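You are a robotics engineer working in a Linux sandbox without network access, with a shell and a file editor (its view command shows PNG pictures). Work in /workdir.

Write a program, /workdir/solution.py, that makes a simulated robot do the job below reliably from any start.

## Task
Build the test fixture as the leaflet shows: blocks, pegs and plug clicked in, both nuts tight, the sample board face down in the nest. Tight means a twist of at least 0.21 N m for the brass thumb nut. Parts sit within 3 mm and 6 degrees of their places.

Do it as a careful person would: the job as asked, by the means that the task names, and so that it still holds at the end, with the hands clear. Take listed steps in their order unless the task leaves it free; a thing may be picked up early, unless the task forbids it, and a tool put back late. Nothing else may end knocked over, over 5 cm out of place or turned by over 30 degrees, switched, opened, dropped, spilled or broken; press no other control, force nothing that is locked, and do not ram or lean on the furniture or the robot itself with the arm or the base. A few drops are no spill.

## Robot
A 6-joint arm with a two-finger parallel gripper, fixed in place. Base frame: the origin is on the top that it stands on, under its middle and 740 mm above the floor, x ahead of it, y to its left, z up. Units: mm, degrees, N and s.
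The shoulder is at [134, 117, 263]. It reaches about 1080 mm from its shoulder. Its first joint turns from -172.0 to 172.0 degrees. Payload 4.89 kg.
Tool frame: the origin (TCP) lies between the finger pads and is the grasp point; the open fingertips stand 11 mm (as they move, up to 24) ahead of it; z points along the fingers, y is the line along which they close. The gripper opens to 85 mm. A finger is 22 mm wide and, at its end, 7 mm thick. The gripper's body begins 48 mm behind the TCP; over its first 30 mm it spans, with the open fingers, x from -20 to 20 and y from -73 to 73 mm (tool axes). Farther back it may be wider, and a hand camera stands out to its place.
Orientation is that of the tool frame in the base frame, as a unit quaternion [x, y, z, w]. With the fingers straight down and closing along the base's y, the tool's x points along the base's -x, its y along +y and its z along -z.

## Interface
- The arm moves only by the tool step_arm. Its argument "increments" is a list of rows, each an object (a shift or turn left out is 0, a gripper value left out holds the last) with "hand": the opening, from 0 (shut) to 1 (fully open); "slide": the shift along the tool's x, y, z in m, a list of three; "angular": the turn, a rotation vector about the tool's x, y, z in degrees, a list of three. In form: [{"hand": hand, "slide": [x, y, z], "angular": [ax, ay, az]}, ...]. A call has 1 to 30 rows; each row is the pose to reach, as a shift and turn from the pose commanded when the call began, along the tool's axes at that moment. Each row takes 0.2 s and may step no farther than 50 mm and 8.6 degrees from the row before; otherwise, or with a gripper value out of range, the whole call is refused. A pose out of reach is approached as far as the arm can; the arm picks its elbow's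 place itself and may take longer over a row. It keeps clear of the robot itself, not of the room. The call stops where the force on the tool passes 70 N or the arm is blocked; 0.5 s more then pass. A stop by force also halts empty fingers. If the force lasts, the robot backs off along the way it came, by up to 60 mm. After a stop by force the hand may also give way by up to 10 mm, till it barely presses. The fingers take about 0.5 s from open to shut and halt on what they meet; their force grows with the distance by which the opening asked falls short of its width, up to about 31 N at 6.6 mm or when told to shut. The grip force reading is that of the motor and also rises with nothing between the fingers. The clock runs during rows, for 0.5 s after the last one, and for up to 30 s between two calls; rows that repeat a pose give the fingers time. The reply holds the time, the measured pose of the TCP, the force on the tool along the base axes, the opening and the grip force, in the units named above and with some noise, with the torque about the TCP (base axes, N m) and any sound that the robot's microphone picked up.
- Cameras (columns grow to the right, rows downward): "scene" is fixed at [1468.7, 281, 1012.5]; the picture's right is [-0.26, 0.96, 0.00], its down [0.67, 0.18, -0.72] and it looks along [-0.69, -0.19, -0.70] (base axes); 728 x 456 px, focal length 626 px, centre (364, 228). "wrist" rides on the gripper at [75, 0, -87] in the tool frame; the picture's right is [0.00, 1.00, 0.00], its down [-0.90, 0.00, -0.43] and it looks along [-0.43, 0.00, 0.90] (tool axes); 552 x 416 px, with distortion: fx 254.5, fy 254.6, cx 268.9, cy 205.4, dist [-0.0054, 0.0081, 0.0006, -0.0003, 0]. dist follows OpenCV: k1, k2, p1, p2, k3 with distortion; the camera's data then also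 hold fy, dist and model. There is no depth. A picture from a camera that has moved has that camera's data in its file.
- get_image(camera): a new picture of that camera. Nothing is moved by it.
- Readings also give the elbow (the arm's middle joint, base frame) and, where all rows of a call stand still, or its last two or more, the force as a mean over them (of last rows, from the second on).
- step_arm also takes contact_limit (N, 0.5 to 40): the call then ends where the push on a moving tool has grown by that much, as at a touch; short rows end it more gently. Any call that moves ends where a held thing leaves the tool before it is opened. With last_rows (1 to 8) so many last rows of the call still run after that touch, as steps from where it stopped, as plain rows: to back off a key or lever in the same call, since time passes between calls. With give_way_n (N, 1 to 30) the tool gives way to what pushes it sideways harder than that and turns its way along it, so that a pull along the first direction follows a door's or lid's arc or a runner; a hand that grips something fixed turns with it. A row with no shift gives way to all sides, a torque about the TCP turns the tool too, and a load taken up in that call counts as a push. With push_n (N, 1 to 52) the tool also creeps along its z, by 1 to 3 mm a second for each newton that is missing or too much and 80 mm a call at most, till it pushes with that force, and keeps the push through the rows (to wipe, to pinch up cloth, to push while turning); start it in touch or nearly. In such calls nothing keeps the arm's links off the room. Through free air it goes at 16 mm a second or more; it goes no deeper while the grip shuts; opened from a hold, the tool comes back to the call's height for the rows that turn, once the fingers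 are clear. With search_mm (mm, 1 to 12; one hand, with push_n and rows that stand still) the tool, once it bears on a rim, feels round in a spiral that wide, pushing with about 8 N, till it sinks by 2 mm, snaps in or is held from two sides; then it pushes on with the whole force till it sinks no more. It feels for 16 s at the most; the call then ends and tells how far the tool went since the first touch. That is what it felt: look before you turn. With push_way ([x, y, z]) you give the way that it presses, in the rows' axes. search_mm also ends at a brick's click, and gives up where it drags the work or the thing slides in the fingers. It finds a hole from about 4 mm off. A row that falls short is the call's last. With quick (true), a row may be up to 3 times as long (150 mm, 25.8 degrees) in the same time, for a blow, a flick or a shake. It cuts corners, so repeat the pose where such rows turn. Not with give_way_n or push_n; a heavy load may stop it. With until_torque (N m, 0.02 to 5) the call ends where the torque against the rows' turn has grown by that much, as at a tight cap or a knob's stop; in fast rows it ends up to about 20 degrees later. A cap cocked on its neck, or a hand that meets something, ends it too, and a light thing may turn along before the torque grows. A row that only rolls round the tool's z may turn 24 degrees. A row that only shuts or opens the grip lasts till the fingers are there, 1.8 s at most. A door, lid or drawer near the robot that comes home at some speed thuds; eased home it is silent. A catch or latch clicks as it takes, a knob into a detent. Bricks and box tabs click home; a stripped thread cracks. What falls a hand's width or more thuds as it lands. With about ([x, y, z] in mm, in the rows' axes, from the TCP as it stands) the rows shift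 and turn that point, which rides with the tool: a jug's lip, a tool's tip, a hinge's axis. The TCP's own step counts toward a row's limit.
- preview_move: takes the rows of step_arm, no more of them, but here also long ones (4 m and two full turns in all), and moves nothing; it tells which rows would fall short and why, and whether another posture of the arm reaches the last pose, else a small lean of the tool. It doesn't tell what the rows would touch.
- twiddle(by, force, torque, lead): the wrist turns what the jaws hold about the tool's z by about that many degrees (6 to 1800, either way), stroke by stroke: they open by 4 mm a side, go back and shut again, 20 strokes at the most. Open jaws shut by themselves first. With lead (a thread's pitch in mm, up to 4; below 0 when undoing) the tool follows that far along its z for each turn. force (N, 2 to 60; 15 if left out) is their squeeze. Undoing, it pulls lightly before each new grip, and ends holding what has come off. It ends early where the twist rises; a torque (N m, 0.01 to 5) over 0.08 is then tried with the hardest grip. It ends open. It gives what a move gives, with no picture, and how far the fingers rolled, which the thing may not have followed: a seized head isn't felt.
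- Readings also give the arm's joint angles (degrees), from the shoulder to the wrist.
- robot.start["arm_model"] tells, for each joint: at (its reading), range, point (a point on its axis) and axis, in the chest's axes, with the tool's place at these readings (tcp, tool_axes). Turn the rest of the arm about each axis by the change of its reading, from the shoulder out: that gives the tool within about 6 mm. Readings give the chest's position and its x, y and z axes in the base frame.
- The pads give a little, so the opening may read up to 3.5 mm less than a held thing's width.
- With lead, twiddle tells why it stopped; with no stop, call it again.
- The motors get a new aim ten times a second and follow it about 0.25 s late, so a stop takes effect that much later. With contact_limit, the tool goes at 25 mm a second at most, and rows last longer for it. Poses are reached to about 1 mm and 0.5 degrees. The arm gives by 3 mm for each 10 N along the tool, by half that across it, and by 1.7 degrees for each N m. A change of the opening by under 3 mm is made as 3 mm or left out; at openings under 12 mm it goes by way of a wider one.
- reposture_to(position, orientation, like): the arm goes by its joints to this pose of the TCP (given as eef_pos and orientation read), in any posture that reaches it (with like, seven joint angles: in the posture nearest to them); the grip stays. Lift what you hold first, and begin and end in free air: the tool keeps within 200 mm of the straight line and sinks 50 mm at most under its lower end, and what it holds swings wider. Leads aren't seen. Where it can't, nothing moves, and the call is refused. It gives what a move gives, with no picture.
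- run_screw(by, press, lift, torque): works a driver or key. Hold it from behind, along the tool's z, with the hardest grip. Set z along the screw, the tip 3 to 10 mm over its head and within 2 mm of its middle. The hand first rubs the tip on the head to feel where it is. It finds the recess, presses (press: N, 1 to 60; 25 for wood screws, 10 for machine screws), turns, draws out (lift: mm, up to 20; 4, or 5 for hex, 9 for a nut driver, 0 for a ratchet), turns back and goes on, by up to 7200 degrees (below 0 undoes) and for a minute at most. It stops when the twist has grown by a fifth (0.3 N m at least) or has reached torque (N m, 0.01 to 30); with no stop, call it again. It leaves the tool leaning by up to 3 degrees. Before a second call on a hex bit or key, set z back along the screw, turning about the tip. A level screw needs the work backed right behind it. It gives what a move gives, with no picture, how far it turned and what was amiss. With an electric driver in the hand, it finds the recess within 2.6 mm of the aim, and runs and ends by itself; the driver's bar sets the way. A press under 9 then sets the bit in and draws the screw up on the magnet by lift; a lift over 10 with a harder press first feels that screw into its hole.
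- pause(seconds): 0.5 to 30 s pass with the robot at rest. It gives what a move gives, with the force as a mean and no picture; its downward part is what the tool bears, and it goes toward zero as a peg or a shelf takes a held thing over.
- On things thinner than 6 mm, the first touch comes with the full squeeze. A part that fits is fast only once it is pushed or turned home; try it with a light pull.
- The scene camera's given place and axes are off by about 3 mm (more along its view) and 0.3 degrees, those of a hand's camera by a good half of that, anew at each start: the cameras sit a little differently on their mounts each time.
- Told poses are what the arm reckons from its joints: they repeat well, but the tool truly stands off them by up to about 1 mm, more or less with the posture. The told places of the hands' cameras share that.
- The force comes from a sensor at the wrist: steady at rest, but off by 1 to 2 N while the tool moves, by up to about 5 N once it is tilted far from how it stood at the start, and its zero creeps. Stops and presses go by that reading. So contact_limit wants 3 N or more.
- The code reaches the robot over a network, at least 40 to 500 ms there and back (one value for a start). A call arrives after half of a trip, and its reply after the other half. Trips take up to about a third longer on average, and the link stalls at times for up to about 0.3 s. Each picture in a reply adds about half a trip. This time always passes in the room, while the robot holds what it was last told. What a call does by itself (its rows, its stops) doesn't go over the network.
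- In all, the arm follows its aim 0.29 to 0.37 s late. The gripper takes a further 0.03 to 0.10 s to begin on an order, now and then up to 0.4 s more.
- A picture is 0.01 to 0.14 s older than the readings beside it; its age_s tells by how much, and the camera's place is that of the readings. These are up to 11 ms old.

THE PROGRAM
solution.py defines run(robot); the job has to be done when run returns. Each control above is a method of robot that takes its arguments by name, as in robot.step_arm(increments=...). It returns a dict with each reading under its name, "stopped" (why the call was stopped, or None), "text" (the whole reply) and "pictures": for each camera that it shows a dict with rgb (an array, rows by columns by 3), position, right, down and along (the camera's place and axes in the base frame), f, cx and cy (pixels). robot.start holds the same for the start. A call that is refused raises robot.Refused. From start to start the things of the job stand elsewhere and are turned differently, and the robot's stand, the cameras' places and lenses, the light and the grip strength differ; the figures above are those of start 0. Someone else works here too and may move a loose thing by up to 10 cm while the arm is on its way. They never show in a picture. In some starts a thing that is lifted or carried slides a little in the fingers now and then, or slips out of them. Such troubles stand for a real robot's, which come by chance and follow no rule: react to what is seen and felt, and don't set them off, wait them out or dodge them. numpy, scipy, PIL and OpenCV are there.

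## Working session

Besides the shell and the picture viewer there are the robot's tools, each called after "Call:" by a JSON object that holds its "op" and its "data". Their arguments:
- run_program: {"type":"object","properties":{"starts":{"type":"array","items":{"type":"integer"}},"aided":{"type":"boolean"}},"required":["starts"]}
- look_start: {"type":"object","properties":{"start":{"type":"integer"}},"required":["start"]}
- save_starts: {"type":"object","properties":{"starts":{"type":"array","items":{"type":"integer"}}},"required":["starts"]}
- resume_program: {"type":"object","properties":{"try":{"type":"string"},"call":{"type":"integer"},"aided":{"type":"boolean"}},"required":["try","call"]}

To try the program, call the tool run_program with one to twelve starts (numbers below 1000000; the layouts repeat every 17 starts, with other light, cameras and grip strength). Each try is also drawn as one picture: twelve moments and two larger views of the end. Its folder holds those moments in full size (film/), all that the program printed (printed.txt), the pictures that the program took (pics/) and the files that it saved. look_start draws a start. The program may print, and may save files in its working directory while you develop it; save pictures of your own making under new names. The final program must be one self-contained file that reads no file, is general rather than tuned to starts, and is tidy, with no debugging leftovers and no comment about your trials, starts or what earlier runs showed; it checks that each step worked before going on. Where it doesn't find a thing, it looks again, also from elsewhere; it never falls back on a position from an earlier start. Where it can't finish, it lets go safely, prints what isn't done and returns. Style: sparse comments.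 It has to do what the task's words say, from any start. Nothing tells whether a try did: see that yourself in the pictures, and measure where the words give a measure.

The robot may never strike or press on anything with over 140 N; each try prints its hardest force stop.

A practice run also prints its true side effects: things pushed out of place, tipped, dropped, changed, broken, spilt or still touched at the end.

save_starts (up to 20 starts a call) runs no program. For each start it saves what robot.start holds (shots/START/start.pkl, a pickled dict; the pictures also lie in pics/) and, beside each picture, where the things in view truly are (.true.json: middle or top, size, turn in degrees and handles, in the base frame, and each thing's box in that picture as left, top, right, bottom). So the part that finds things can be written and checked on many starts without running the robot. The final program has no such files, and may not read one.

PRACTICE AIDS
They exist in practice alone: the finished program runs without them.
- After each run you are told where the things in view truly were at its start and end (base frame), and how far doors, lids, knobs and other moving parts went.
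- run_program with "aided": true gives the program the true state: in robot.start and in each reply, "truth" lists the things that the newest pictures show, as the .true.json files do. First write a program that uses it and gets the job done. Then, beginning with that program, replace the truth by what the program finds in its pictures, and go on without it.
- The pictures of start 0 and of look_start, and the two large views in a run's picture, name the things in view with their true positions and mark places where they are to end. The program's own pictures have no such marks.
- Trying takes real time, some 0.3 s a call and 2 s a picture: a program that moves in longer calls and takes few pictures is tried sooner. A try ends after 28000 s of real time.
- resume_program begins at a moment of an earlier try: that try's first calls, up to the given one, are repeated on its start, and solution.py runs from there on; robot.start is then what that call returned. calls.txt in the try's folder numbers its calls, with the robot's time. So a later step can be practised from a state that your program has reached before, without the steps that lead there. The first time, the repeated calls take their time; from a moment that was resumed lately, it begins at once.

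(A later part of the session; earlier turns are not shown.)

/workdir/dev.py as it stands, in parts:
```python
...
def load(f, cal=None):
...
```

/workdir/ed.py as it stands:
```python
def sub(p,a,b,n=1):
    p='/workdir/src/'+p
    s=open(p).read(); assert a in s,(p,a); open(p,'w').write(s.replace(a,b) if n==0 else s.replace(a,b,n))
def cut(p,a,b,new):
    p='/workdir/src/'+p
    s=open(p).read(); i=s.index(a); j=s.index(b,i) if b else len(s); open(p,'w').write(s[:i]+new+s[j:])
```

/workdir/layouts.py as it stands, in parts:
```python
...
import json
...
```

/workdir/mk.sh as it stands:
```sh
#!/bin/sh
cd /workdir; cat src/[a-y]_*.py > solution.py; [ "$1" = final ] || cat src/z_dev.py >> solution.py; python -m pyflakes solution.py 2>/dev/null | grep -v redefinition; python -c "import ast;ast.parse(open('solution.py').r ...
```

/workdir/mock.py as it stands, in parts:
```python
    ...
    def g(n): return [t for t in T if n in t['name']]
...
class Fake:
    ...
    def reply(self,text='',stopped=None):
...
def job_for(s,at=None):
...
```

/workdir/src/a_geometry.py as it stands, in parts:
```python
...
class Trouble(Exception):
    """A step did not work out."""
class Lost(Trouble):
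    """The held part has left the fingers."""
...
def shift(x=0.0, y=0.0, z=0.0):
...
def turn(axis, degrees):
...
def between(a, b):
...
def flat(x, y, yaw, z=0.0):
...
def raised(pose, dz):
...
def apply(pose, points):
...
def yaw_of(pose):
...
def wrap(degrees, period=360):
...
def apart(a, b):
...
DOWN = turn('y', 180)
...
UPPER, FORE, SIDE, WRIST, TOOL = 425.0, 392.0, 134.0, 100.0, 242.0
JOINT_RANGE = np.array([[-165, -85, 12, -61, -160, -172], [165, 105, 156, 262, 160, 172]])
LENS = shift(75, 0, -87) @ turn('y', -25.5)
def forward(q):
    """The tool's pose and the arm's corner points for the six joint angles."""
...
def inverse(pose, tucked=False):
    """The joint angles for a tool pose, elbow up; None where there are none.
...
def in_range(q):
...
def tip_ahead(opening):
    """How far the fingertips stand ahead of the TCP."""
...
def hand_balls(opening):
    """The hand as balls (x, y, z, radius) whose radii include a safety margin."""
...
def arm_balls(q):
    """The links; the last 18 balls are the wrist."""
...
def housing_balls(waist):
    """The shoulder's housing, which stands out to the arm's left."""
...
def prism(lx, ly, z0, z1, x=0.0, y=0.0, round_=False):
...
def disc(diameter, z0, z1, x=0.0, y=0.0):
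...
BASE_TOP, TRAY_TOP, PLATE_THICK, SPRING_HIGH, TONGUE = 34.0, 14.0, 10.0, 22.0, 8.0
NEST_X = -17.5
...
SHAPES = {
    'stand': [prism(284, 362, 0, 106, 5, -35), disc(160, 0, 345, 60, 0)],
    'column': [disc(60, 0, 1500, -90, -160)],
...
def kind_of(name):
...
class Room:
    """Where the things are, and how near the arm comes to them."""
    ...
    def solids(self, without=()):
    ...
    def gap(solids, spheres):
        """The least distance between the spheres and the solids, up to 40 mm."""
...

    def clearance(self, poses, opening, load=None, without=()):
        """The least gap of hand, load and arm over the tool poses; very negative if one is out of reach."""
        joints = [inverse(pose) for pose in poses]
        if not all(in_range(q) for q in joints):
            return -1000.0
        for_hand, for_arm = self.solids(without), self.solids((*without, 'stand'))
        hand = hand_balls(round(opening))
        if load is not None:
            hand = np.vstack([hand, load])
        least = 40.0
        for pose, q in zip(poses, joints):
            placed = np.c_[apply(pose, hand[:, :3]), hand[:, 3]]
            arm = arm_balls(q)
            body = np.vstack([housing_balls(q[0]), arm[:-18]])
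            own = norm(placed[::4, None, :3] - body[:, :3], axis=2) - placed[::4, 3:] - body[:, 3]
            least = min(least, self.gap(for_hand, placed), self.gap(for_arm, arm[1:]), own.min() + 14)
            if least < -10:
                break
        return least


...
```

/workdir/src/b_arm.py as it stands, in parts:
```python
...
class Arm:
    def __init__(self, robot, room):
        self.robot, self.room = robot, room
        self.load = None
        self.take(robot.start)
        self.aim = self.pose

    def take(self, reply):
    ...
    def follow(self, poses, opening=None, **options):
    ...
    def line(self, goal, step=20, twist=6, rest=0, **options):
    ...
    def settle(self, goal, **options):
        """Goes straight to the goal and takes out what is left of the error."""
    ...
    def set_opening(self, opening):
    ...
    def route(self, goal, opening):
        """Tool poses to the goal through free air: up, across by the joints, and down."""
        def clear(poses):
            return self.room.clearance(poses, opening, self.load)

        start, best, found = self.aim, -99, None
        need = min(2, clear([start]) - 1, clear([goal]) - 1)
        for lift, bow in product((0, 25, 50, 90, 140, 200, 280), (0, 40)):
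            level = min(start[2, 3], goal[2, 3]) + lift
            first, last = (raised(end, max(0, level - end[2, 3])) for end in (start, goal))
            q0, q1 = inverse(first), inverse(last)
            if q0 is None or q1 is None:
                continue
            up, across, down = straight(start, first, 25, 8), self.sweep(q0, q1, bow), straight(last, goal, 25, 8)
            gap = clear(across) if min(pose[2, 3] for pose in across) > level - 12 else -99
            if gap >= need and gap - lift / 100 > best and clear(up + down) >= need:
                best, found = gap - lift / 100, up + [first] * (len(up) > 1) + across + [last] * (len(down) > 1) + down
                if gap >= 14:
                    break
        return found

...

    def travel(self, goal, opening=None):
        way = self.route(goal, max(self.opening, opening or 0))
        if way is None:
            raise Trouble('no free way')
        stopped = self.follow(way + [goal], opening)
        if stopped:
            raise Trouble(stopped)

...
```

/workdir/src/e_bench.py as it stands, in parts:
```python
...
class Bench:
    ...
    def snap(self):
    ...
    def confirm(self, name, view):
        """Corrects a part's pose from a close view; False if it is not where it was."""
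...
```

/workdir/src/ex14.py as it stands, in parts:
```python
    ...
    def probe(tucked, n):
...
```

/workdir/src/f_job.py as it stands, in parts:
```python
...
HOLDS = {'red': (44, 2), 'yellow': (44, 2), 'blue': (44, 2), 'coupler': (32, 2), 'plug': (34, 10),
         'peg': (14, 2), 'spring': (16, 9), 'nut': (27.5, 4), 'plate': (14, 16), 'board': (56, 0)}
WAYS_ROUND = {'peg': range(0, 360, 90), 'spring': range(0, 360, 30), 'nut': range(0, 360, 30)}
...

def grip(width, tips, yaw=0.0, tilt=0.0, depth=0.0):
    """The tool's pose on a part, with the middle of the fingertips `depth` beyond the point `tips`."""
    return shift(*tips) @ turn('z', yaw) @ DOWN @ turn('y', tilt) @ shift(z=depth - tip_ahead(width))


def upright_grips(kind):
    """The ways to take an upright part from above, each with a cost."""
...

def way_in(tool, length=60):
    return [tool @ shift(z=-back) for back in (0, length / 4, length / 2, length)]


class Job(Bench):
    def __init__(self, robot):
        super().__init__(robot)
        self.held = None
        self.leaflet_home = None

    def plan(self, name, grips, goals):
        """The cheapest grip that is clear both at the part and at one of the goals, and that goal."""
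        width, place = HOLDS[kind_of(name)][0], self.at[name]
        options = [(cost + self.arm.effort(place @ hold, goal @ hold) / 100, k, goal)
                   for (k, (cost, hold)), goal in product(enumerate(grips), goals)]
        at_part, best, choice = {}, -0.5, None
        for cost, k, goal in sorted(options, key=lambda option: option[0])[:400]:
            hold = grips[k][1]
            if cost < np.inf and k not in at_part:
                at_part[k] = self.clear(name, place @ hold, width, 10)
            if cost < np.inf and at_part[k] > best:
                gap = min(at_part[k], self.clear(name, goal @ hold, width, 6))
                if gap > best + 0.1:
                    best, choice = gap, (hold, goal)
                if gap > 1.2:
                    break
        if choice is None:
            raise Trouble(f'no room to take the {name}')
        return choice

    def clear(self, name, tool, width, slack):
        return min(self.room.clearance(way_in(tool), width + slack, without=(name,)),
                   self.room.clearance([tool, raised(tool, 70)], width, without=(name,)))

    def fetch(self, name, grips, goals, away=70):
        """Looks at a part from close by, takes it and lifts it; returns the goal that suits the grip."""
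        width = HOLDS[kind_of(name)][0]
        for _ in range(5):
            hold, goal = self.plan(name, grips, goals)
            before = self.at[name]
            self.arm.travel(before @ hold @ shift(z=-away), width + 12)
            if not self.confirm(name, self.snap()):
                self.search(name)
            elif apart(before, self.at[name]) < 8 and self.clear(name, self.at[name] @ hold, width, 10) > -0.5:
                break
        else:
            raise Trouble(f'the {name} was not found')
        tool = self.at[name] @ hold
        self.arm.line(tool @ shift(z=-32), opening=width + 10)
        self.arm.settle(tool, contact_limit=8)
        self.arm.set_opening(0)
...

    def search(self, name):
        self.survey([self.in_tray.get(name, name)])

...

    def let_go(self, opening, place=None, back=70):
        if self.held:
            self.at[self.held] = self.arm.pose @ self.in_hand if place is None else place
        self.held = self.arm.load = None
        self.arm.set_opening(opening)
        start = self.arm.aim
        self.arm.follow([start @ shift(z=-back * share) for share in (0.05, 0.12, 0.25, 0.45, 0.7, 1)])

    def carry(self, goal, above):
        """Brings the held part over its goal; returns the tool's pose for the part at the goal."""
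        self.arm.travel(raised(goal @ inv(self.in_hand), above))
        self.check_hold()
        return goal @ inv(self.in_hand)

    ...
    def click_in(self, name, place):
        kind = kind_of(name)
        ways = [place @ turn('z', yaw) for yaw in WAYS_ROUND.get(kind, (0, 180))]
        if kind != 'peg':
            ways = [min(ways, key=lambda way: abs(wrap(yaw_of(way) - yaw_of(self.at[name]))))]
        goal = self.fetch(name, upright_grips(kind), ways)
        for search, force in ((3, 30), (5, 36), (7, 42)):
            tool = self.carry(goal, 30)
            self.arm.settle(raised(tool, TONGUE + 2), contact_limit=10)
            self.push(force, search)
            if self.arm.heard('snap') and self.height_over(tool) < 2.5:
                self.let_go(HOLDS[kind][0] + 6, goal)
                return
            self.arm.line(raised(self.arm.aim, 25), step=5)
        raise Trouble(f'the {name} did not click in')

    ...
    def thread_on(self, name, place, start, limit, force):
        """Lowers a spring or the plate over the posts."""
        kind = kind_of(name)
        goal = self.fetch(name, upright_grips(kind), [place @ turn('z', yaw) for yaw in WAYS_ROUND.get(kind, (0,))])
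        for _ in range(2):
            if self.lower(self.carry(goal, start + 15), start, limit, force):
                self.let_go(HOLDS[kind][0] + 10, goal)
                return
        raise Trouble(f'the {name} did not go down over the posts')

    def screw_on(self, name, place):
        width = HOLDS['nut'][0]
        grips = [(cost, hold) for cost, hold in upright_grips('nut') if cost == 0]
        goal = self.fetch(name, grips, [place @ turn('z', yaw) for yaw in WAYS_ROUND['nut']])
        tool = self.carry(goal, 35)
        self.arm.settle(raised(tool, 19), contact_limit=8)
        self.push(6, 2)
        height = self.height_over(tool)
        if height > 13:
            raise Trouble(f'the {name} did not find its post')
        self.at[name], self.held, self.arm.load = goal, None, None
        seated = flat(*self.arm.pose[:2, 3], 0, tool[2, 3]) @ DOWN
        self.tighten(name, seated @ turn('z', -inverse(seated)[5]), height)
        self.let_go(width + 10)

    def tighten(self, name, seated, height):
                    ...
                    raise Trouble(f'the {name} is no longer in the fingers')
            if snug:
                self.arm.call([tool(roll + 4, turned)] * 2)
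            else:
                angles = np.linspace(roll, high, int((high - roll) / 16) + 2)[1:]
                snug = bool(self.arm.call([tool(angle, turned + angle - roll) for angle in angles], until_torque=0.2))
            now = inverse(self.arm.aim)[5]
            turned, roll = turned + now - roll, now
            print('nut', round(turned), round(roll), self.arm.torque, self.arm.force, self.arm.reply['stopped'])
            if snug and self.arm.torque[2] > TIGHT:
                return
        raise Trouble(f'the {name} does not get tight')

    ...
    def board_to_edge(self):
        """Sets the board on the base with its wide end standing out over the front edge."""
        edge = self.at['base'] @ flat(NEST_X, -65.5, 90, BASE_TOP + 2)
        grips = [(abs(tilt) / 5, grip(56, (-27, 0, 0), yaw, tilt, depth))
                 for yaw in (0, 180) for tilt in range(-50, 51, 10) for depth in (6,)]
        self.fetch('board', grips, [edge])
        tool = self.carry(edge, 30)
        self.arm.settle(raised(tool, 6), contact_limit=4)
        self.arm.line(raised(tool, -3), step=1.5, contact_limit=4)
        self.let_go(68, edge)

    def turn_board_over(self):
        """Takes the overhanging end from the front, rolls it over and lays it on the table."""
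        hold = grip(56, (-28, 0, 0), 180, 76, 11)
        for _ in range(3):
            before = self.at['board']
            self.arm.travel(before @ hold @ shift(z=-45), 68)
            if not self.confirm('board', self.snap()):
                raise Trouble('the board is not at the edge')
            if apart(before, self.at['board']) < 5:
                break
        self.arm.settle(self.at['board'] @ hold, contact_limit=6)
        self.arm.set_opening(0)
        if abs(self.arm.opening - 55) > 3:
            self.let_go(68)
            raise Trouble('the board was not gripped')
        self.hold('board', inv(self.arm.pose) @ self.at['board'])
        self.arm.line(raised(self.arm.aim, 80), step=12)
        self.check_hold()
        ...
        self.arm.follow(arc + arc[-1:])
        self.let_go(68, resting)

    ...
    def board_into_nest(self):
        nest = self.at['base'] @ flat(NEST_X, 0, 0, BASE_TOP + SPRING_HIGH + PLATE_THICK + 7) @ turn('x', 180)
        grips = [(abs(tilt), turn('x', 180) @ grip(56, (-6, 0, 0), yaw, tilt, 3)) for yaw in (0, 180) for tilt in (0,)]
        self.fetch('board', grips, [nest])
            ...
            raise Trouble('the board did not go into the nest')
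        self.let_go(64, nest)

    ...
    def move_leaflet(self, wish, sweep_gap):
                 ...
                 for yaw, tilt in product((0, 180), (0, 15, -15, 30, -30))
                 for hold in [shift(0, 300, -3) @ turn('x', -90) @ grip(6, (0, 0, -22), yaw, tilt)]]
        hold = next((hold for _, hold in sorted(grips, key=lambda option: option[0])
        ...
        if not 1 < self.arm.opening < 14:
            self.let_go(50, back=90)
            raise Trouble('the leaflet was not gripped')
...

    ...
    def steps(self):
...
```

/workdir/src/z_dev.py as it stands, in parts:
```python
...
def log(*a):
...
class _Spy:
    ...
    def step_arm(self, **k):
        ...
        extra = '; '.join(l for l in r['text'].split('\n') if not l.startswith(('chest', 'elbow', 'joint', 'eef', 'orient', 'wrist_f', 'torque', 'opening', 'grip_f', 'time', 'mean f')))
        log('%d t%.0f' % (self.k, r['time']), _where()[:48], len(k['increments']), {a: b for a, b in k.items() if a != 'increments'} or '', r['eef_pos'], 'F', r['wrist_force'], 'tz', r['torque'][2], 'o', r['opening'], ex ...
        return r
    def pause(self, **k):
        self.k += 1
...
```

Call:
{"op": "run_program", "data": {"starts": [0]}}

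```text
start 0: the program ran to its end; ended at 203 s after 505 calls; force stops 0; side effects: none; picture: runs/021_start0/film.png
truly, at the start (base frame, mm): nest plate middle [645.0, 337.0, 16.0], turned 25.0 degrees; green spring middle [683.0, 158.0, 19.0], turned 41.0 degrees; green spring middle [713.0, 184.0, 19.0], turned 41.0 degrees; green spring middle [743.0, 210.0, 19.0], turned 41.0 degrees; green spring middle [774.0, 236.0, 19.0], turned 41.0 degrees; sample board middle [284.0, -3.0, 19.0], turned -61.0 degrees; red probe block middle [318.0, -185.0, 23.0], turned 43.0 degrees; yellow probe block middle [374.0, -134.0, 23.0], turned 43.0 degrees; blue probe block middle [262.0, -236.0, 23.0], turned 43.0 degrees; coil coupler middle [290.0, -211.0, 19.0], turned 43.0 degrees; brass thumb nut middle [842.0, 229.0, 21.0], turned 41.0 degrees; brass thumb nut middle [810.0, 267.0, 21.0], turned 41.0 degrees; white guide peg middle [715.0, 120.0, 18.0], turned 41.0 degrees; white guide peg middle [745.0, 146.0, 18.0], turned 41.0 degrees; white guide peg middle [776.0, 172.0, 18.0], turned 41.0 degrees; white guide peg middle [806.0, 198.0, 18.0], turned 41.0 degrees
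truly, at the end (base frame, mm): nest plate middle [645.0, 337.0, 16.0], turned 25.0 degrees; green spring middle [683.0, 158.0, 19.0], turned 41.0 degrees; green spring middle [713.0, 184.0, 19.0], turned 41.0 degrees; green spring middle [743.0, 210.0, 19.0], turned 41.0 degrees; green spring middle [774.0, 236.0, 19.0], turned 41.0 degrees; sample board middle [284.0, -3.0, 19.0], turned -61.0 degrees; red probe block middle [318.0, -185.0, 23.0], turned 43.0 degrees; yellow probe block middle [374.0, -134.0, 23.0], turned 43.0 degrees; blue probe block middle [262.0, -236.0, 23.0], turned 43.0 degrees; coil coupler middle [290.0, -211.0, 19.0], turned 43.0 degrees; brass thumb nut middle [842.0, 229.0, 21.0], turned 41.0 degrees; brass thumb nut middle [810.0, 267.0, 21.0], turned 41.0 degrees; white guide peg middle [715.0, 120.0, 18.0], turned 41.0 degrees; white guide peg middle [745.0, 146.0, 18.0], turned 41.0 degrees; white guide peg middle [776.0, 172.0, 18.0], turned 41.0 degrees; white guide peg middle [806.0, 198.0, 18.0], turned 41.0 degrees
[-32.4, 0.0, 0.0, 95.0, 5.1, 30.1, 0.0] 62.9 None
time: 65.3
eef_pos: [675.8, 16.9, 553.5]
orientation: [0.686, 0.17, 0.686, -0.171]
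wrist_force: [-1.3, -1.8, -2.6]
torque: [0.2, -0.23, 0.05]
opening: 85.2
grip_force: 0.0
joint angles: [-32.4, 0.0, 0.0, 95.0, 5.1, -29.7, 0.2]
elbow: [64.0, 6.1, 687.9]
chest position: [-0.1, -0.0, 262.9]
chest axes: [[1.0, 0.0, 0.0], [0.0, 1.0, 0.0], [0.0, 0.0, 1.0]] [-0.33494884 -0.27935924 -0.03616212  0.25414131  0.01937642  0.07870553]
[ -38.60576006   18.88089731  113.28314116  -47.83596153  -90.
 -128.60576006]
time: 71.3
eef_pos: [399.8, -100.0, 160.6]
orientation: [0.709, 0.705, 0.001, 0.001]
wrist_force: [0.3, 0.8, -0.5]
torque: [-0.1, 0.05, 0.01]
opening: 85.2
grip_force: 0.1
joint angles: [-38.7, 18.7, 0.0, 113.4, -47.8, -89.9, -128.4]
elbow: [171.3, -79.9, 665.9]
joints allow a turn about the tool's z of: [300.0, -40.0]
chest position: [-0.1, -0.0, 262.9]
chest axes: [[1.0, 0.0, 0.0], [0.0, 1.0, 0.0], [0.0, 0.0, 1.0]]
```

```bash
cd /workdir && cat > t10.py <<'E'
from devlib import *
out=pickle.load(open('runs/021_start0/probe.pkl','rb'))
import re, collections
def own(q):
    pose=forward(q)[0]; hand=hand_balls(68); placed=np.c_[apply(pose,hand[:,:3]),hand[:,3]]; arm=arm_balls(q)
    body=np.vstack([housing_balls(q[0]),arm[:-18]])
    d=norm(placed[:,None,:3]-body[:,:3],axis=2)-placed[:,3:]-body[:,3]
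    up=np.vstack([housing_balls(q[0]),arm[:18]])
    w=(norm(arm[-18:,None,:3]-up[:,:3],axis=2)-arm[-18:,3:]-up[:,3]).min()
    R=Room(); st=R.gap(R.solids(('table','column')),placed)
    return d.min(),w,st
for tk in (False,True):
    rows=[]
    for t,q,txt in out:
        if t!=tk: continue
        ok='every row' in txt
        m=re.search(r'row (\d+): ([^;]*);',txt)
        if not ok and (m is None or int(m.group(1))<12): continue
        rows.append((*own(q),q[2],ok,'' if ok else m.group(2)[:30]))
    print(tk,len(rows),collections.Counter(r[5] for r in rows))
    A=np.array([r[:5] for r in rows],float)
    bad=A[A[:,4]==0]; good=A[A[:,4]==1]
    print('bad with best margins (own, wrist, stand, elbow)'); b=bad[(bad[:,3]<=156)&(bad[:,2]>0)]; print(b[np.argsort(-np.minimum(b[:,0],b[:,1]+10))][:14,:4].round())
    print('good with worst margins'); print(good[np.argsort(np.minimum(good[:,0],good[:,1]))][:8,:4].round()); print('max elbow good',np.sort(good[:,3])[-5:], 'stand', np.sort(good[:,2])[:5])
E
python t10.py
```

```text
False 135 Counter({'': 107, "the arm would meet the robot's": 28})
bad with best margins (own, wrist, stand, elbow)
[]
good with worst margins
[[ -3. 101.  27. 146.]
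 [ 11.  83.  16. 149.]
 [ 16.  60.  23. 153.]
 [ 63.  19.  40. 160.]
 [ 62.  20.  40. 159.]
 [ 20.  54.  11. 154.]
 [ 63.  20.  40. 159.]
 [ 20. 116.  40. 143.]]
max elbow good [159.08 159.34 159.38 159.44 159.54] stand [-1.25  6.21  6.56  7.2   7.67]
True 187 Counter({'': 142, "the arm would meet the robot's": 45})
bad with best margins (own, wrist, stand, elbow)
[[ 52.  52.   4. 140.]
 [ 30.  26.  26. 142.]
 [ 24.  20.   3. 143.]
 [ 19.  14.   8. 145.]
 [  7.  10.  40. 148.]
 [  5.  -2.  26. 148.]
 [  2.  -1.  13. 148.]
 [ -2.  -6.  27. 148.]
 [-11. -15.   2. 150.]
 [-11. -17.  40. 150.]
 [-12. -19.  36. 150.]
 [-22. -19.  15. 150.]
 [-23.  20.  37. 143.]
 [-23. -31.   5. 152.]]
good with worst margins
[[ -2. 128.  40. 127.]
 [  4.   1.  40. 147.]
 [  8.   5.  -1. 147.]
 [ 10.   6.  40. 147.]
 [ 14.  11.  40. 146.]
 [ 14.  13.  -3. 145.]
 [ 14.  32.  17. 146.]
 [ 16.  14.  40. 145.]]
max elbow good [146.46 146.71 147.03 147.17 149.07] stand [-4.28 -3.58 -2.96 -1.48  0.47]
```

View /workdir/runs/021_start0/tucked.png

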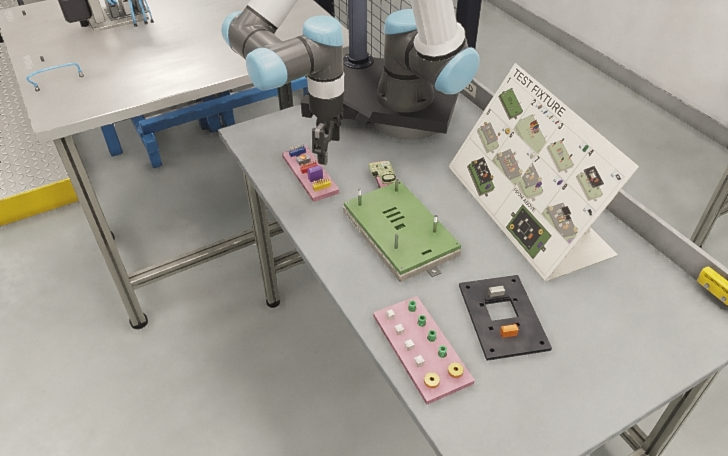

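```bash
cd /workdir && python - <<'E'
from ed import *
sub('a_geometry.py','[165, 105, 156, 262, 160, 172]','[165, 105, 157, 262, 160, 172]')
sub('a_geometry.py',"'stand': [prism(284, 362, 0, 106, 5, -35), disc(160, 0, 345, 60, 0)]","'stand': [prism(298, 376, 0, 113, 5, -35), disc(176, 0, 345, 60, 0)]")
sub('a_geometry.py','''load=None, without=()):
        """The least gap of hand''','''load=None, without=(), tucked=False):
        """The least gap of hand''')
sub('a_geometry.py','joints = [inverse(pose) for pose in poses]','joints = [inverse(pose, tucked) for pose in poses]')
sub('a_geometry.py','own.min() + 14)','own.min() + (-9 if tucked else 14))')
sub('b_arm.py','''        self.load = None
        self.take''','''        self.load, self.tucked = None, False
        self.take''')
sub('b_arm.py','''            return self.room.clearance(poses, opening, self.load)
''','''            return self.room.clearance(poses, opening, self.load, tucked=self.tucked)
''')
sub('b_arm.py','q0, q1 = inverse(first), inverse(last)','q0, q1 = inverse(first, self.tucked), inverse(last, self.tucked)')
cut('b_arm.py','    def travel(self',None,'''    def travel(self, goal, opening=None, tucked=False):
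        if tucked != self.tucked:
            self.turn_wrist_over(opening)
        way = self.route(goal, max(self.opening, opening or 0))
        if way is None:
            raise Trouble('no free way')
        stopped = self.follow(way + [goal], opening)
        if stopped:
            raise Trouble(stopped)

    def turn_wrist_over(self, opening):
        """Changes between the outward and the tucked wrist, high over the bench."""
        now = inverse(self.aim, self.tucked)
        before = np.array([now[0], 5, 100, 15, np.copysign(24, now[4]), now[5] / 2])
        after = before * (1, 1, 1, 1, -1, 1)
        self.travel(forward(before)[0], opening, self.tucked)
        goal, width = forward(after)[0], self.opening
        self.take(self.robot.reposture_to(position=goal[:3, 3].tolist(), like=np.insert(after, 2, 0).tolist(),
                                          orientation=Rotation.from_matrix(goal[:3, :3]).as_quat().tolist()))
        self.aim, self.tucked = self.pose, self.reply['joint angles'][5] < 0
        if self.load is not None and self.opening < width - 4:
            raise Lost('it left the fingers')

    def effort(self, *poses, tucked=False):
        """The joint travel through the poses in degrees, endless if one is out of reach; the first may be tucked."""
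        joints = [inverse(self.aim, self.tucked), inverse(poses[0], tucked)] + [inverse(pose) for pose in poses[1:]]
        if not all(in_range(q) for q in joints[1:]):
            return np.inf
        return sum(np.abs(b - a).max() for a, b in zip(joints, joints[1:]) if a is not None)
''')
cut('f_job.py','    def plan(self','    def search(','''    def plan(self, name, grips, goals):
        """The cheapest grip that is clear at the part and at one of the goals, that goal, and the wrist's posture."""
        width, place = HOLDS[kind_of(name)][0], self.at[name]
        options = [(cost + 30 * tucked + self.arm.effort(place @ hold, goal @ hold, tucked=tucked) / 100, k, tucked, goal)
                   for (k, (cost, hold)), goal, tucked in product(enumerate(grips), goals, (False, True))]
        at_part, best, choice = {}, -0.5, None
        for cost, k, tucked, goal in sorted(options, key=lambda option: option[0])[:600]:
            hold = grips[k][1]
            if cost < np.inf and (k, tucked) not in at_part:
                at_part[k, tucked] = self.clear(name, place @ hold, width, 10, tucked)
            if cost < np.inf and at_part[k, tucked] > best:
                gap = min(at_part[k, tucked], self.clear(name, goal @ hold, width, 6))
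                if gap > best + 0.1:
                    best, choice = gap, (hold, goal, tucked)
                if gap > 1.2:
                    break
        if choice is None:
            raise Trouble(f'no room to take the {name}')
        return choice

    def clear(self, name, tool, width, slack, tucked=False):
        return min(self.room.clearance(way_in(tool), width + slack, None, (name,), tucked),
                   self.room.clearance([tool, raised(tool, 70)], width, None, (name,), tucked))

    def fetch(self, name, grips, goals):
        """Looks at a part from close by, takes it and lifts it; returns the goal that suits the grip."""
        width = HOLDS[kind_of(name)][0]
        for _ in range(5):
            hold, goal, tucked = self.plan(name, grips, goals)
            before = self.at[name]
            self.arm.travel(way_in(before @ hold)[-1], width + 12, tucked)
            if not self.confirm(name, self.snap()):
                self.search(name)
            elif apart(before, self.at[name]) < 8 and self.clear(name, self.at[name] @ hold, width, 10, tucked) > -0.5:
                break
        else:
            raise Trouble(f'the {name} was not found')
        tool = self.at[name] @ hold
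        self.arm.line(tool @ shift(z=-32), opening=width + 10)
        self.arm.settle(tool, contact_limit=8)
        self.arm.set_opening(0)
        if not -4 < self.arm.opening - width < 2:
            self.let_go(width + 10)
            raise Trouble(f'the {name} was not gripped')
        off = between(tool, self.arm.pose)
        self.hold(name, inv(hold @ shift(off[0], 0, off[2]) @ turn('y', off[4])))
        self.snap()
        start = self.arm.aim
        self.arm.follow([raised(start, dz) for dz in (3, 6, 10, 14, 20, 30, 45, 60, 70)])
        return goal

''')
sub('f_job.py','def way_in(tool, length=60)','def way_in(tool, length=70)')
sub('f_job.py','''        self.arm.settle(raised(tool, 6), contact_limit=4)
        self.arm.line(raised(tool, -3), step=1.5, contact_limit=4)
''','''        self.arm.settle(raised(tool, 16), contact_limit=8)
        self.arm.line(raised(tool, -3), step=2, contact_limit=5)
''')
sub('f_job.py',"grip(56, (-27, 0, 0), yaw, tilt, depth))\n                 for yaw in (0, 180) for tilt in range(-50, 51, 10) for depth in (6,)]","grip(56, (-27, 0, 0), yaw, tilt, 6))\n                 for yaw in (0, 180) for tilt in range(-50, 51, 10)]")
sub('f_job.py',"""            print('nut', round(turned), round(roll), self.arm.torque, self.arm.force, self.arm.reply['stopped'])\n""","")
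sub('z_dev.py',"    def pause(self, **k):","""    def reposture_to(self, **k):
        r = self.robot.reposture_to(**k); self.k += 1; log(self.k, 'reposture', r['joint angles'], r['opening'], r['stopped']); return r
    def pause(self, **k):""")
sub('z_dev.py',"'tz', r['torque'][2], 'o'","'tq', r['torque'], 'o'")
E
cat > t11.py <<'E'
from mock import *
import multiprocessing as mp
def one(s):
    j=job_for(s); out=[]
    def go(name,grips,goals,above):
        t=time.time()
        try:
            hold,goal,tucked=j.plan(name,grips,goals); w=HOLDS[kind_of(name)][0]
            A=j.arm; msg=''
            def travel(g,o,tk):
                nonlocal msg
                if tk!=A.tucked:
                    now=inverse(A.aim,A.tucked); b=np.array([now[0],5,100,15,np.copysign(24,now[4]),now[5]/2])
                    if A.route(forward(b)[0],o) is None: msg+='!NOWAY-turn'
                    A.aim=forward(b*(1,1,1,1,-1,1))[0]; A.tucked=tk
                if A.route(g,o) is None: msg+='!NOWAY'
                A.aim=g
            tool=j.at[name]@hold; gp=j.clear(name,tool,w,10,tucked); gg=j.clear(name,goal@hold,w,6)
            travel(way_in(tool)[-1],w+12,tucked); j.hold(name,inv(hold)); A.aim=raised(tool,70)
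            travel(raised(goal@hold,above),w,False); j.at[name]=goal; j.held=A.load=None; A.aim=way_in(goal@hold)[-1]
            tilt=np.degrees(np.arccos(min(1,abs(hold[2,2]))))
            if msg or tucked or tilt>1 or min(gp,gg)<1.2 or name=='board': out.append('%s%s t%.0f g%.1f/%.1f%s'%(name,'T'*tucked,tilt,gp,gg,msg))
        except Trouble as e: out.append('!!'+str(e))
    edge=j.at['base']@flat(NEST_X,-65.5,90,BASE_TOP+2)
    go('board',[(abs(tilt)/5,grip(56,(-27,0,0),yaw,tilt,6)) for yaw in (0,180) for tilt in range(-50,51,10)],[edge],30)
    j.at['board']=j.at['base']@flat(0,-125,0,6)@turn('x',180)
    for name,step,place,*a in j.steps():
        k=kind_of(name); g=upright_grips(k)
        if k=='nut': g=[x for x in g if x[0]==0]
        ways=[place@turn('z',y) for y in WAYS_ROUND.get(k,(0,) if k=='plate' else (0,180))]
        if k not in WAYS_ROUND and k!='plate': ways=[min(ways,key=lambda way:abs(wrap(yaw_of(way)-yaw_of(j.at[name]))))]
        go(name,g,ways,a[0]+15 if a else 30)
    return '%d: '%s+' | '.join(out)
if __name__=='__main__':
    t=time.time()
    for r in mp.Pool(2).imap(one,[int(a) for a in sys.argv[1:]] or range(17)): print(r)
    print(time.time()-t)
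E
OMP_NUM_THREADS=1 python t11.py
```

```text
0: board t30 g5.3/3.0
1: board t0 g7.0/4.0
2: !!no room to take the board
3: board t30 g5.3/3.4
4: board t30 g5.3/3.0
5: boardT t20 g1.9/3.9
6: board t30 g5.3/3.0
7: board t30 g5.3/3.0
8: board t0 g7.0/4.0
9: boardT t0 g7.0/4.0
10: boardT t40 g0.6/2.0!NOWAY
11: board t0 g7.0/4.0
12: board t30 g5.3/3.0
13: board t10 g7.0/4.1
14: boardT t10 g7.0/4.1 | blue t16 g2.0/1.6 | coupler t8 g2.0/2.0
15: board t40 g4.3/2.0
16: board t40 g4.3/2.0
178.37828302383423
```

```bash
cd /workdir && cat > t9.py <<'E'
from mock import *
def parts(j,pose,o,tk):
    q=inverse(pose,tk)
    if q is None: return 'none'
    hand=hand_balls(o); placed=np.c_[apply(pose,hand[:,:3]),hand[:,3]]; arm=arm_balls(q)
    body=np.vstack([housing_balls(q[0]),arm[:-18]])
    d=(norm(placed[:,None,:3]-body[:,:3],axis=2)-placed[:,3:]-body[:,3]).min()
    R=j.room; g={}
    for n in ('stand','table','block tray','rest','column'):
        S=R.solids([m for m in R.at if m!=n]); g[n[:2]]=round(min(R.gap(S,placed),R.gap(S,arm[1:]) if n!='stand' else 99))
    return '%s own %d %s'%(q.round().astype(int),d,' '.join('%s%d'%x for x in g.items()))
for s in (2,10):
    j=job_for(s); b=j.at['board']
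    for yaw in (0,180):
        for tilt in range(-50,51,20):
            h=grip(56,(-27,0,0),yaw,tilt,6)
            print(s,yaw,tilt,parts(j,b@h,66,True),'|',parts(j,raised(b@h,70),56,True).split(']')[-1][:16],'|',parts(j,b@h,66,False).split(']')[0])
E
python t9.py
```

```text
2 0 -50 [-104   57  123  -49  -84    5] own 38 st-49 ta-1 bl24 re12 co40 |  own 33 st-20 ta | [-104   26  148  124   84 -175
2 0 -30 [-101   42  134  -34  -85    9] own 48 st-42 ta7 bl32 re12 co40 |  own 40 st-9 ta4 | [-101   13  160  144   85 -171
2 0 -10 [-95  28 143 -18 -87  16] own 26 st-34 ta11 bl39 re12 co37 |  own 24 st-5 ta4 | [ -95   15  172  177   87 -164
2 0 10 [-80  18 150  -3 -95  31] own -8 st-25 ta11 bl40 re12 co40 |  own 2 st-3 ta40 | none
2 0 30 [ -51   23  149    8 -116   57] own 7 st-20 ta7 bl35 re12 co40 |  own 7 st-6 ta40 | [ -51   98  173  -73  116 -123
2 0 50 [ -25   42  141    6 -140   85] own 14 st-16 ta5 bl29 re12 co40 |  own 14 st-8 ta4 | [-25  77 165 246 140 -95
2 180 -50 [ -25   42  141    6 -140  -95] own 24 st-16 ta-1 bl29 re12 co40 |  own 24 st-8 ta4 | [-25  77 165 246 140  85
2 180 -30 [ -51   23  149    8 -116 -123] own 7 st-20 ta7 bl35 re12 co40 |  own 7 st-6 ta40 | [-51  98 173 -73 116  57
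2 180 -10 [ -80   18  150   -3  -95 -149] own -8 st-25 ta11 bl40 re12 co40 |  own 2 st-3 ta40 | none
2 180 10 [ -95   28  143  -18  -87 -164] own 26 st-34 ta11 bl39 re12 co37 |  own -7 st-5 ta4 | [-95  15 172 177  87  16
2 180 30 [-101   42  134  -34  -85 -171] own 48 st-42 ta7 bl32 re12 co40 |  own 14 st-9 ta4 | [-101   13  160  144   85    9
2 180 50 [-104   57  123  -49  -84 -175] own 38 st-49 ta5 bl24 re12 co40 |  own 33 st-20 ta | [-104   26  148  124   84    5
10 0 -50 [-129   57  131  -40  -75   13] own 42 st-57 ta-1 bl40 re12 co-6 |  own 36 st-25 ta | [-129   25  157  134   75 -167
10 0 -30 [-122   41  139  -27  -77   23] own 45 st-49 ta7 bl40 re12 co-22 |  own 22 st-11 ta | [-122   14  167  153   77 -157
10 0 -10 [-106   27  144  -16  -83   42] own 22 st-32 ta11 bl40 re12 co1 |  own 25 st-5 ta4 | [-106   20  173  186   83 -138
10 0 10 [-79  23 142 -11 -99  69] own 36 st-14 ta11 bl40 re12 co40 |  own 40 st0 ta40 | [ -79   35  172  211   99 -111
10 0 30 [ -54   33  135  -14 -120   95] own 48 st-2 ta7 bl40 re12 co40 |  own 48 st2 ta40 | [-54  35 164 197 120 -85
10 0 50 [ -38   50  125  -27 -136  120] own 26 st1 ta5 bl40 re12 co40 |  own 27 st2 ta40 | [-38  37 155 170 136 -60
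10 180 -50 [ -38   50  125  -27 -136  -60] own 26 st1 ta-1 bl24 re12 co40 |  own 27 st2 ta40 | [-38  37 155 170 136 120
10 180 -30 [ -54   33  135  -14 -120  -85] own 49 st-2 ta7 bl40 re12 co40 |  own 49 st2 ta40 | [-54  35 164 197 120  95
10 180 -10 [ -79   23  142  -11  -99 -111] own 36 st-14 ta11 bl40 re12 co40 |  own 40 st0 ta40 | [-79  35 172 211  99  69
10 180 10 [-106   27  144  -16  -83 -138] own 22 st-32 ta11 bl40 re12 co1 |  own -3 st-5 ta4 | [-106   20  173  186   83   42
10 180 30 [-122   41  139  -27  -77 -157] own 32 st-49 ta7 bl40 re12 co-22 |  own -18 st-11 t | [-122   14  167  153   77   23
10 180 50 [-129   57  131  -40  -75 -167] own 42 st-57 ta5 bl40 re12 co-6 |  own 1 st-20 ta4 | [-129   25  157  134   75   13
```

```bash
cd /workdir && python - <<'E'
from ed import *
cut('f_job.py','def grip(','class Job','''class Grip:
    """A tool pose in a part's frame, with the middle of the fingertips `depth` beyond the point `tips`."""

    def __init__(self, width, tips, yaw=0.0, tilt=0.0, depth=0.0, cost=0.0):
        self.width, self.cost = width, cost
        self.tool = shift(*tips) @ turn('z', yaw) @ DOWN @ turn('y', tilt) @ shift(z=depth - tip_ahead(width))


def upright_grips(kind):
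    """The ways to take an upright part from above."""
    width, height = HOLDS[kind]
    if kind == 'plate':
        return [Grip(width, (-50, 0, height), yaw, tilt, cost=abs(tilt))
                for yaw in (90, -90) for tilt in (0, 10, -10, 20, -20)]
    offsets = (0,) if kind in ('spring', 'nut') else (0, 1.2, -1.2, 2.4, -2.4)
    tilts = (0,) if kind == 'nut' else (0, 8, -8, 16, -16, 25, -25)
    return [Grip(width, apply(turn('z', yaw), (offset, 0, height + 11 * abs(np.sin(np.radians(tilt))))), yaw, tilt,
                 cost=abs(tilt) + abs(offset))
            for yaw, offset, tilt in product(WAYS_ROUND.get(kind, (0, 180)), offsets, tilts)]


def resting_board_grips():
    """Across the board's wide part, or from its label end to its notch where it stands out over the rest."""
    across = [Grip(56, (-27, 0, 0), yaw, tilt, 6, abs(tilt) / 5) for yaw in (0, 180) for tilt in range(-50, 51, 10)]
    return across + [Grip(51.5, (-16.3, -21, -1), 90 * side, tilt * side, cost=12 + tilt / 5)
                     for side in (1, -1) for tilt in (15, 22, 30, 38)]


def way_in(tool, length=70):
    return [tool @ shift(z=-back) for back in (0, length / 4, length / 2, length)]


''')
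cut('f_job.py','    def plan(self','    def search(','''    def plan(self, name, grips, goals):
        """The cheapest grip that is clear at the part and at one of the goals, that goal, and the wrist's posture."""
        place = self.at[name]
        options = [(grip.cost + 30 * tucked + self.arm.effort(place @ grip.tool, goal @ grip.tool, tucked=tucked) / 100,
                    grip, goal, tucked) for grip, goal, tucked in product(grips, goals, (False, True))]
        at_part, best, choice = {}, -0.5, None
        for cost, grip, goal, tucked in sorted(options, key=lambda option: option[0])[:600]:
            if cost < np.inf and (grip, tucked) not in at_part:
                at_part[grip, tucked] = self.clear(name, place, grip, 10, tucked)
            if cost < np.inf and at_part[grip, tucked] > best:
                gap = min(at_part[grip, tucked], self.clear(name, goal, grip, 6))
                if gap > best + 0.1:
                    best, choice = gap, (grip, goal, tucked)
                if gap > 0.8:
                    break
        if choice is None:
            raise Trouble(f'no room to take the {name}')
        return choice

    def clear(self, name, place, grip, slack, tucked=False):
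        tool = place @ grip.tool
        return min(self.room.clearance(way_in(tool), grip.width + slack, None, (name,), tucked),
                   self.room.clearance([tool, raised(tool, 70)], grip.width, None, (name,), tucked))

    def fetch(self, name, grips, goals):
        """Looks at a part from close by, takes it and lifts it; returns the goal that suits the grip."""
        for _ in range(5):
            grip, goal, tucked = self.plan(name, grips, goals)
            before = self.at[name]
            self.arm.travel(way_in(before @ grip.tool)[-1], grip.width + 12, tucked)
            if not self.confirm(name, self.snap()):
                self.search(name)
            elif apart(before, self.at[name]) < 8 and self.clear(name, self.at[name], grip, 10, tucked) > -0.5:
                break
        else:
            raise Trouble(f'the {name} was not found')
        self.take(name, grip)
        start = self.arm.aim
        self.arm.follow([raised(start, dz) for dz in (3, 6, 10, 14, 20, 30, 45, 60, 70)])
        return goal

    def take(self, name, grip):
        tool = self.at[name] @ grip.tool
        self.arm.line(tool @ shift(z=-32), opening=grip.width + 10)
        self.arm.settle(tool, contact_limit=8)
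        self.arm.set_opening(0)
        if not -4 < self.arm.opening - grip.width < 2:
            self.let_go()
            raise Trouble(f'the {name} was not gripped')
        off = between(tool, self.arm.pose)
        self.hold(name, inv(grip.tool @ shift(off[0], 0, off[2]) @ turn('y', off[4])))
        self.snap()

''')
cut('f_job.py','    def let_go(','    def carry(','''    def let_go(self, place=None, slack=10, back=70):
        if self.held:
            self.at[self.held] = self.arm.pose @ self.in_hand if place is None else place
        self.held = self.arm.load = None
        self.arm.set_opening(self.arm.opening + slack)
        start = self.arm.aim
        self.arm.follow([start @ shift(z=-back * share) for share in (0.05, 0.12, 0.25, 0.45, 0.7, 1)])

''')
sub('f_job.py','self.let_go(HOLDS[kind][0] + 6, goal)','self.let_go(goal, 6)')
sub('f_job.py','self.let_go(HOLDS[kind][0] + 10, goal)','self.let_go(goal)')
sub('f_job.py','''        width = HOLDS['nut'][0]
        grips = [(cost, hold) for cost, hold in upright_grips('nut') if cost == 0]
        goal = self.fetch(name, grips, [''','''        goal = self.fetch(name, upright_grips('nut'), [''')
sub('f_job.py','self.let_go(width + 10)\n\n    def tighten','self.let_go()\n\n    def tighten')
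cut('f_job.py',"        grips = [(abs(tilt) / 5, grip(56","        self.arm.settle(raised(tool, 16)","""        tool = self.carry(self.fetch('board', resting_board_grips(), [raised(edge, 7)]), 25)
""")
sub('f_job.py','''        self.arm.settle(raised(tool, 16), contact_limit=8)
        self.arm.line(raised(tool, -3), step=2, contact_limit=5)
        self.let_go(68, edge)''','''        self.arm.settle(raised(tool, 9), contact_limit=8)
        self.arm.line(raised(tool, -10), step=2, contact_limit=5)
        self.let_go(edge)''')
sub('f_job.py',"hold = grip(56, (-28, 0, 0), 180, 76, 11)","grip = Grip(56, (-28, 0, 0), 180, 76, 11)")
sub('f_job.py',"before @ hold @ shift(z=-45), 68","before @ grip.tool @ shift(z=-45), 68")
cut('f_job.py',"        self.arm.settle(self.at['board'] @ hold, contact_limit=6)","        self.arm.line(raised(self.arm.aim, 80)","        self.take('board', grip)\n")
sub('f_job.py',"self.let_go(68, resting)","self.let_go(resting, 12)")
sub('f_job.py',"grips = [(abs(tilt), turn('x', 180) @ grip(56, (-6, 0, 0), yaw, tilt, 3)) for yaw in (0, 180) for tilt in (0,)]","grips = [Grip(56, (-6, 0, 0), yaw, 180, 3) for yaw in (0, 180)]")
sub('f_job.py',"self.let_go(64, nest)","self.let_go(nest, 8)")
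sub('f_job.py',"grip(6, (0, 0, -22), yaw, tilt)]]","Grip(6, (0, 0, -22), yaw, tilt).tool]]")
sub('f_job.py',"self.let_go(50, back=90)","self.let_go(slack=47, back=90)",0)
sub('f_job.py',", 'plate': (14, 16), 'board': (56, 0)}",", 'plate': (14, 16)}")
s=open('t11.py').read()
s=s.replace("hold,goal,tucked=j.plan(name,grips,goals); w=HOLDS[kind_of(name)][0]","G,goal,tucked=j.plan(name,grips,goals); w=G.width; hold=G.tool")
s=s.replace("j.clear(name,tool,w,10,tucked); gg=j.clear(name,goal@hold,w,6)","j.clear(name,j.at[name],G,10,tucked); gg=j.clear(name,goal,G,6)")
s=s.replace("[(abs(tilt)/5,grip(56,(-27,0,0),yaw,tilt,6)) for yaw in (0,180) for tilt in range(-50,51,10)],[edge],30","resting_board_grips(),[raised(edge,7)],25").replace("        if k=='nut': g=[x for x in g if x[0]==0]\n","").replace("name,'T'*tucked","name+' w%d'%w,'T'*tucked")
open('t11.py','w').write(s)
E
OMP_NUM_THREADS=1 python t11.py 2 5 9 10 14 15; ./mk.sh
```

```text
2: !!no room to take the board | yellow w44 t0 g2.0/1.2 | blue w44 t0 g2.0/1.2 | peg 3 w14 t0 g2.0/1.0 | peg 4 w14 t0 g2.0/1.0
5: board w56T t20 g1.9/6.3 | yellow w44 t0 g2.0/1.2 | blue w44 t0 g2.0/1.2 | peg 3 w14 t0 g2.0/1.0 | peg 4 w14 t0 g2.0/1.0
9: board w56 t50 g3.7/5.5 | yellow w44 t0 g2.0/1.2 | blue w44 t0 g2.0/1.2 | peg 3 w14 t0 g2.0/1.0 | peg 4 w14 t0 g2.0/1.0
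10: board w56 t50 g1.3/5.5 | yellow w44 t0 g2.0/1.2 | blue w44 t0 g2.0/1.2 | peg 3 w14 t0 g2.0/1.0 | peg 4 w14 t0 g2.0/1.0
14: board w56 t50 g3.7/5.5 | yellow w44 t0 g2.0/1.2 | blue w44 t16 g2.0/1.6 | coupler w32 t8 g2.0/2.0 | peg 3 w14 t0 g2.0/1.0 | peg 4 w14 t0 g2.0/1.0
15: board w56 t40 g4.3/6.4 | yellow w44 t0 g2.0/1.2 | blue w44 t0 g2.0/1.2 | peg 3 w14 t0 g2.0/1.0 | peg 4 w14 t0 g2.0/1.0
74.16132044792175
```

```bash
cd /workdir && python - <<'E'
from ed import *
sub('f_job.py','90 * side, tilt * side, cost=12 + tilt / 5','90 * side, -tilt * side, cost=5 + tilt / 5')
E
OMP_NUM_THREADS=1 python t11.py 2 5 10 15 | cut -c1-60; ./mk.sh
```

```text
2: board w51 t22 g1.9/4.0 | yellow w44 t0 g2.0/1.2 | blue w4
5: board w51 t22 g1.9/4.0 | yellow w44 t0 g2.0/1.2 | blue w4
10: board w56 t50 g1.3/5.5 | yellow w44 t0 g2.0/1.2 | blue w
15: board w56 t40 g4.3/6.4 | yellow w44 t0 g2.0/1.2 | blue w
49.98714065551758
```

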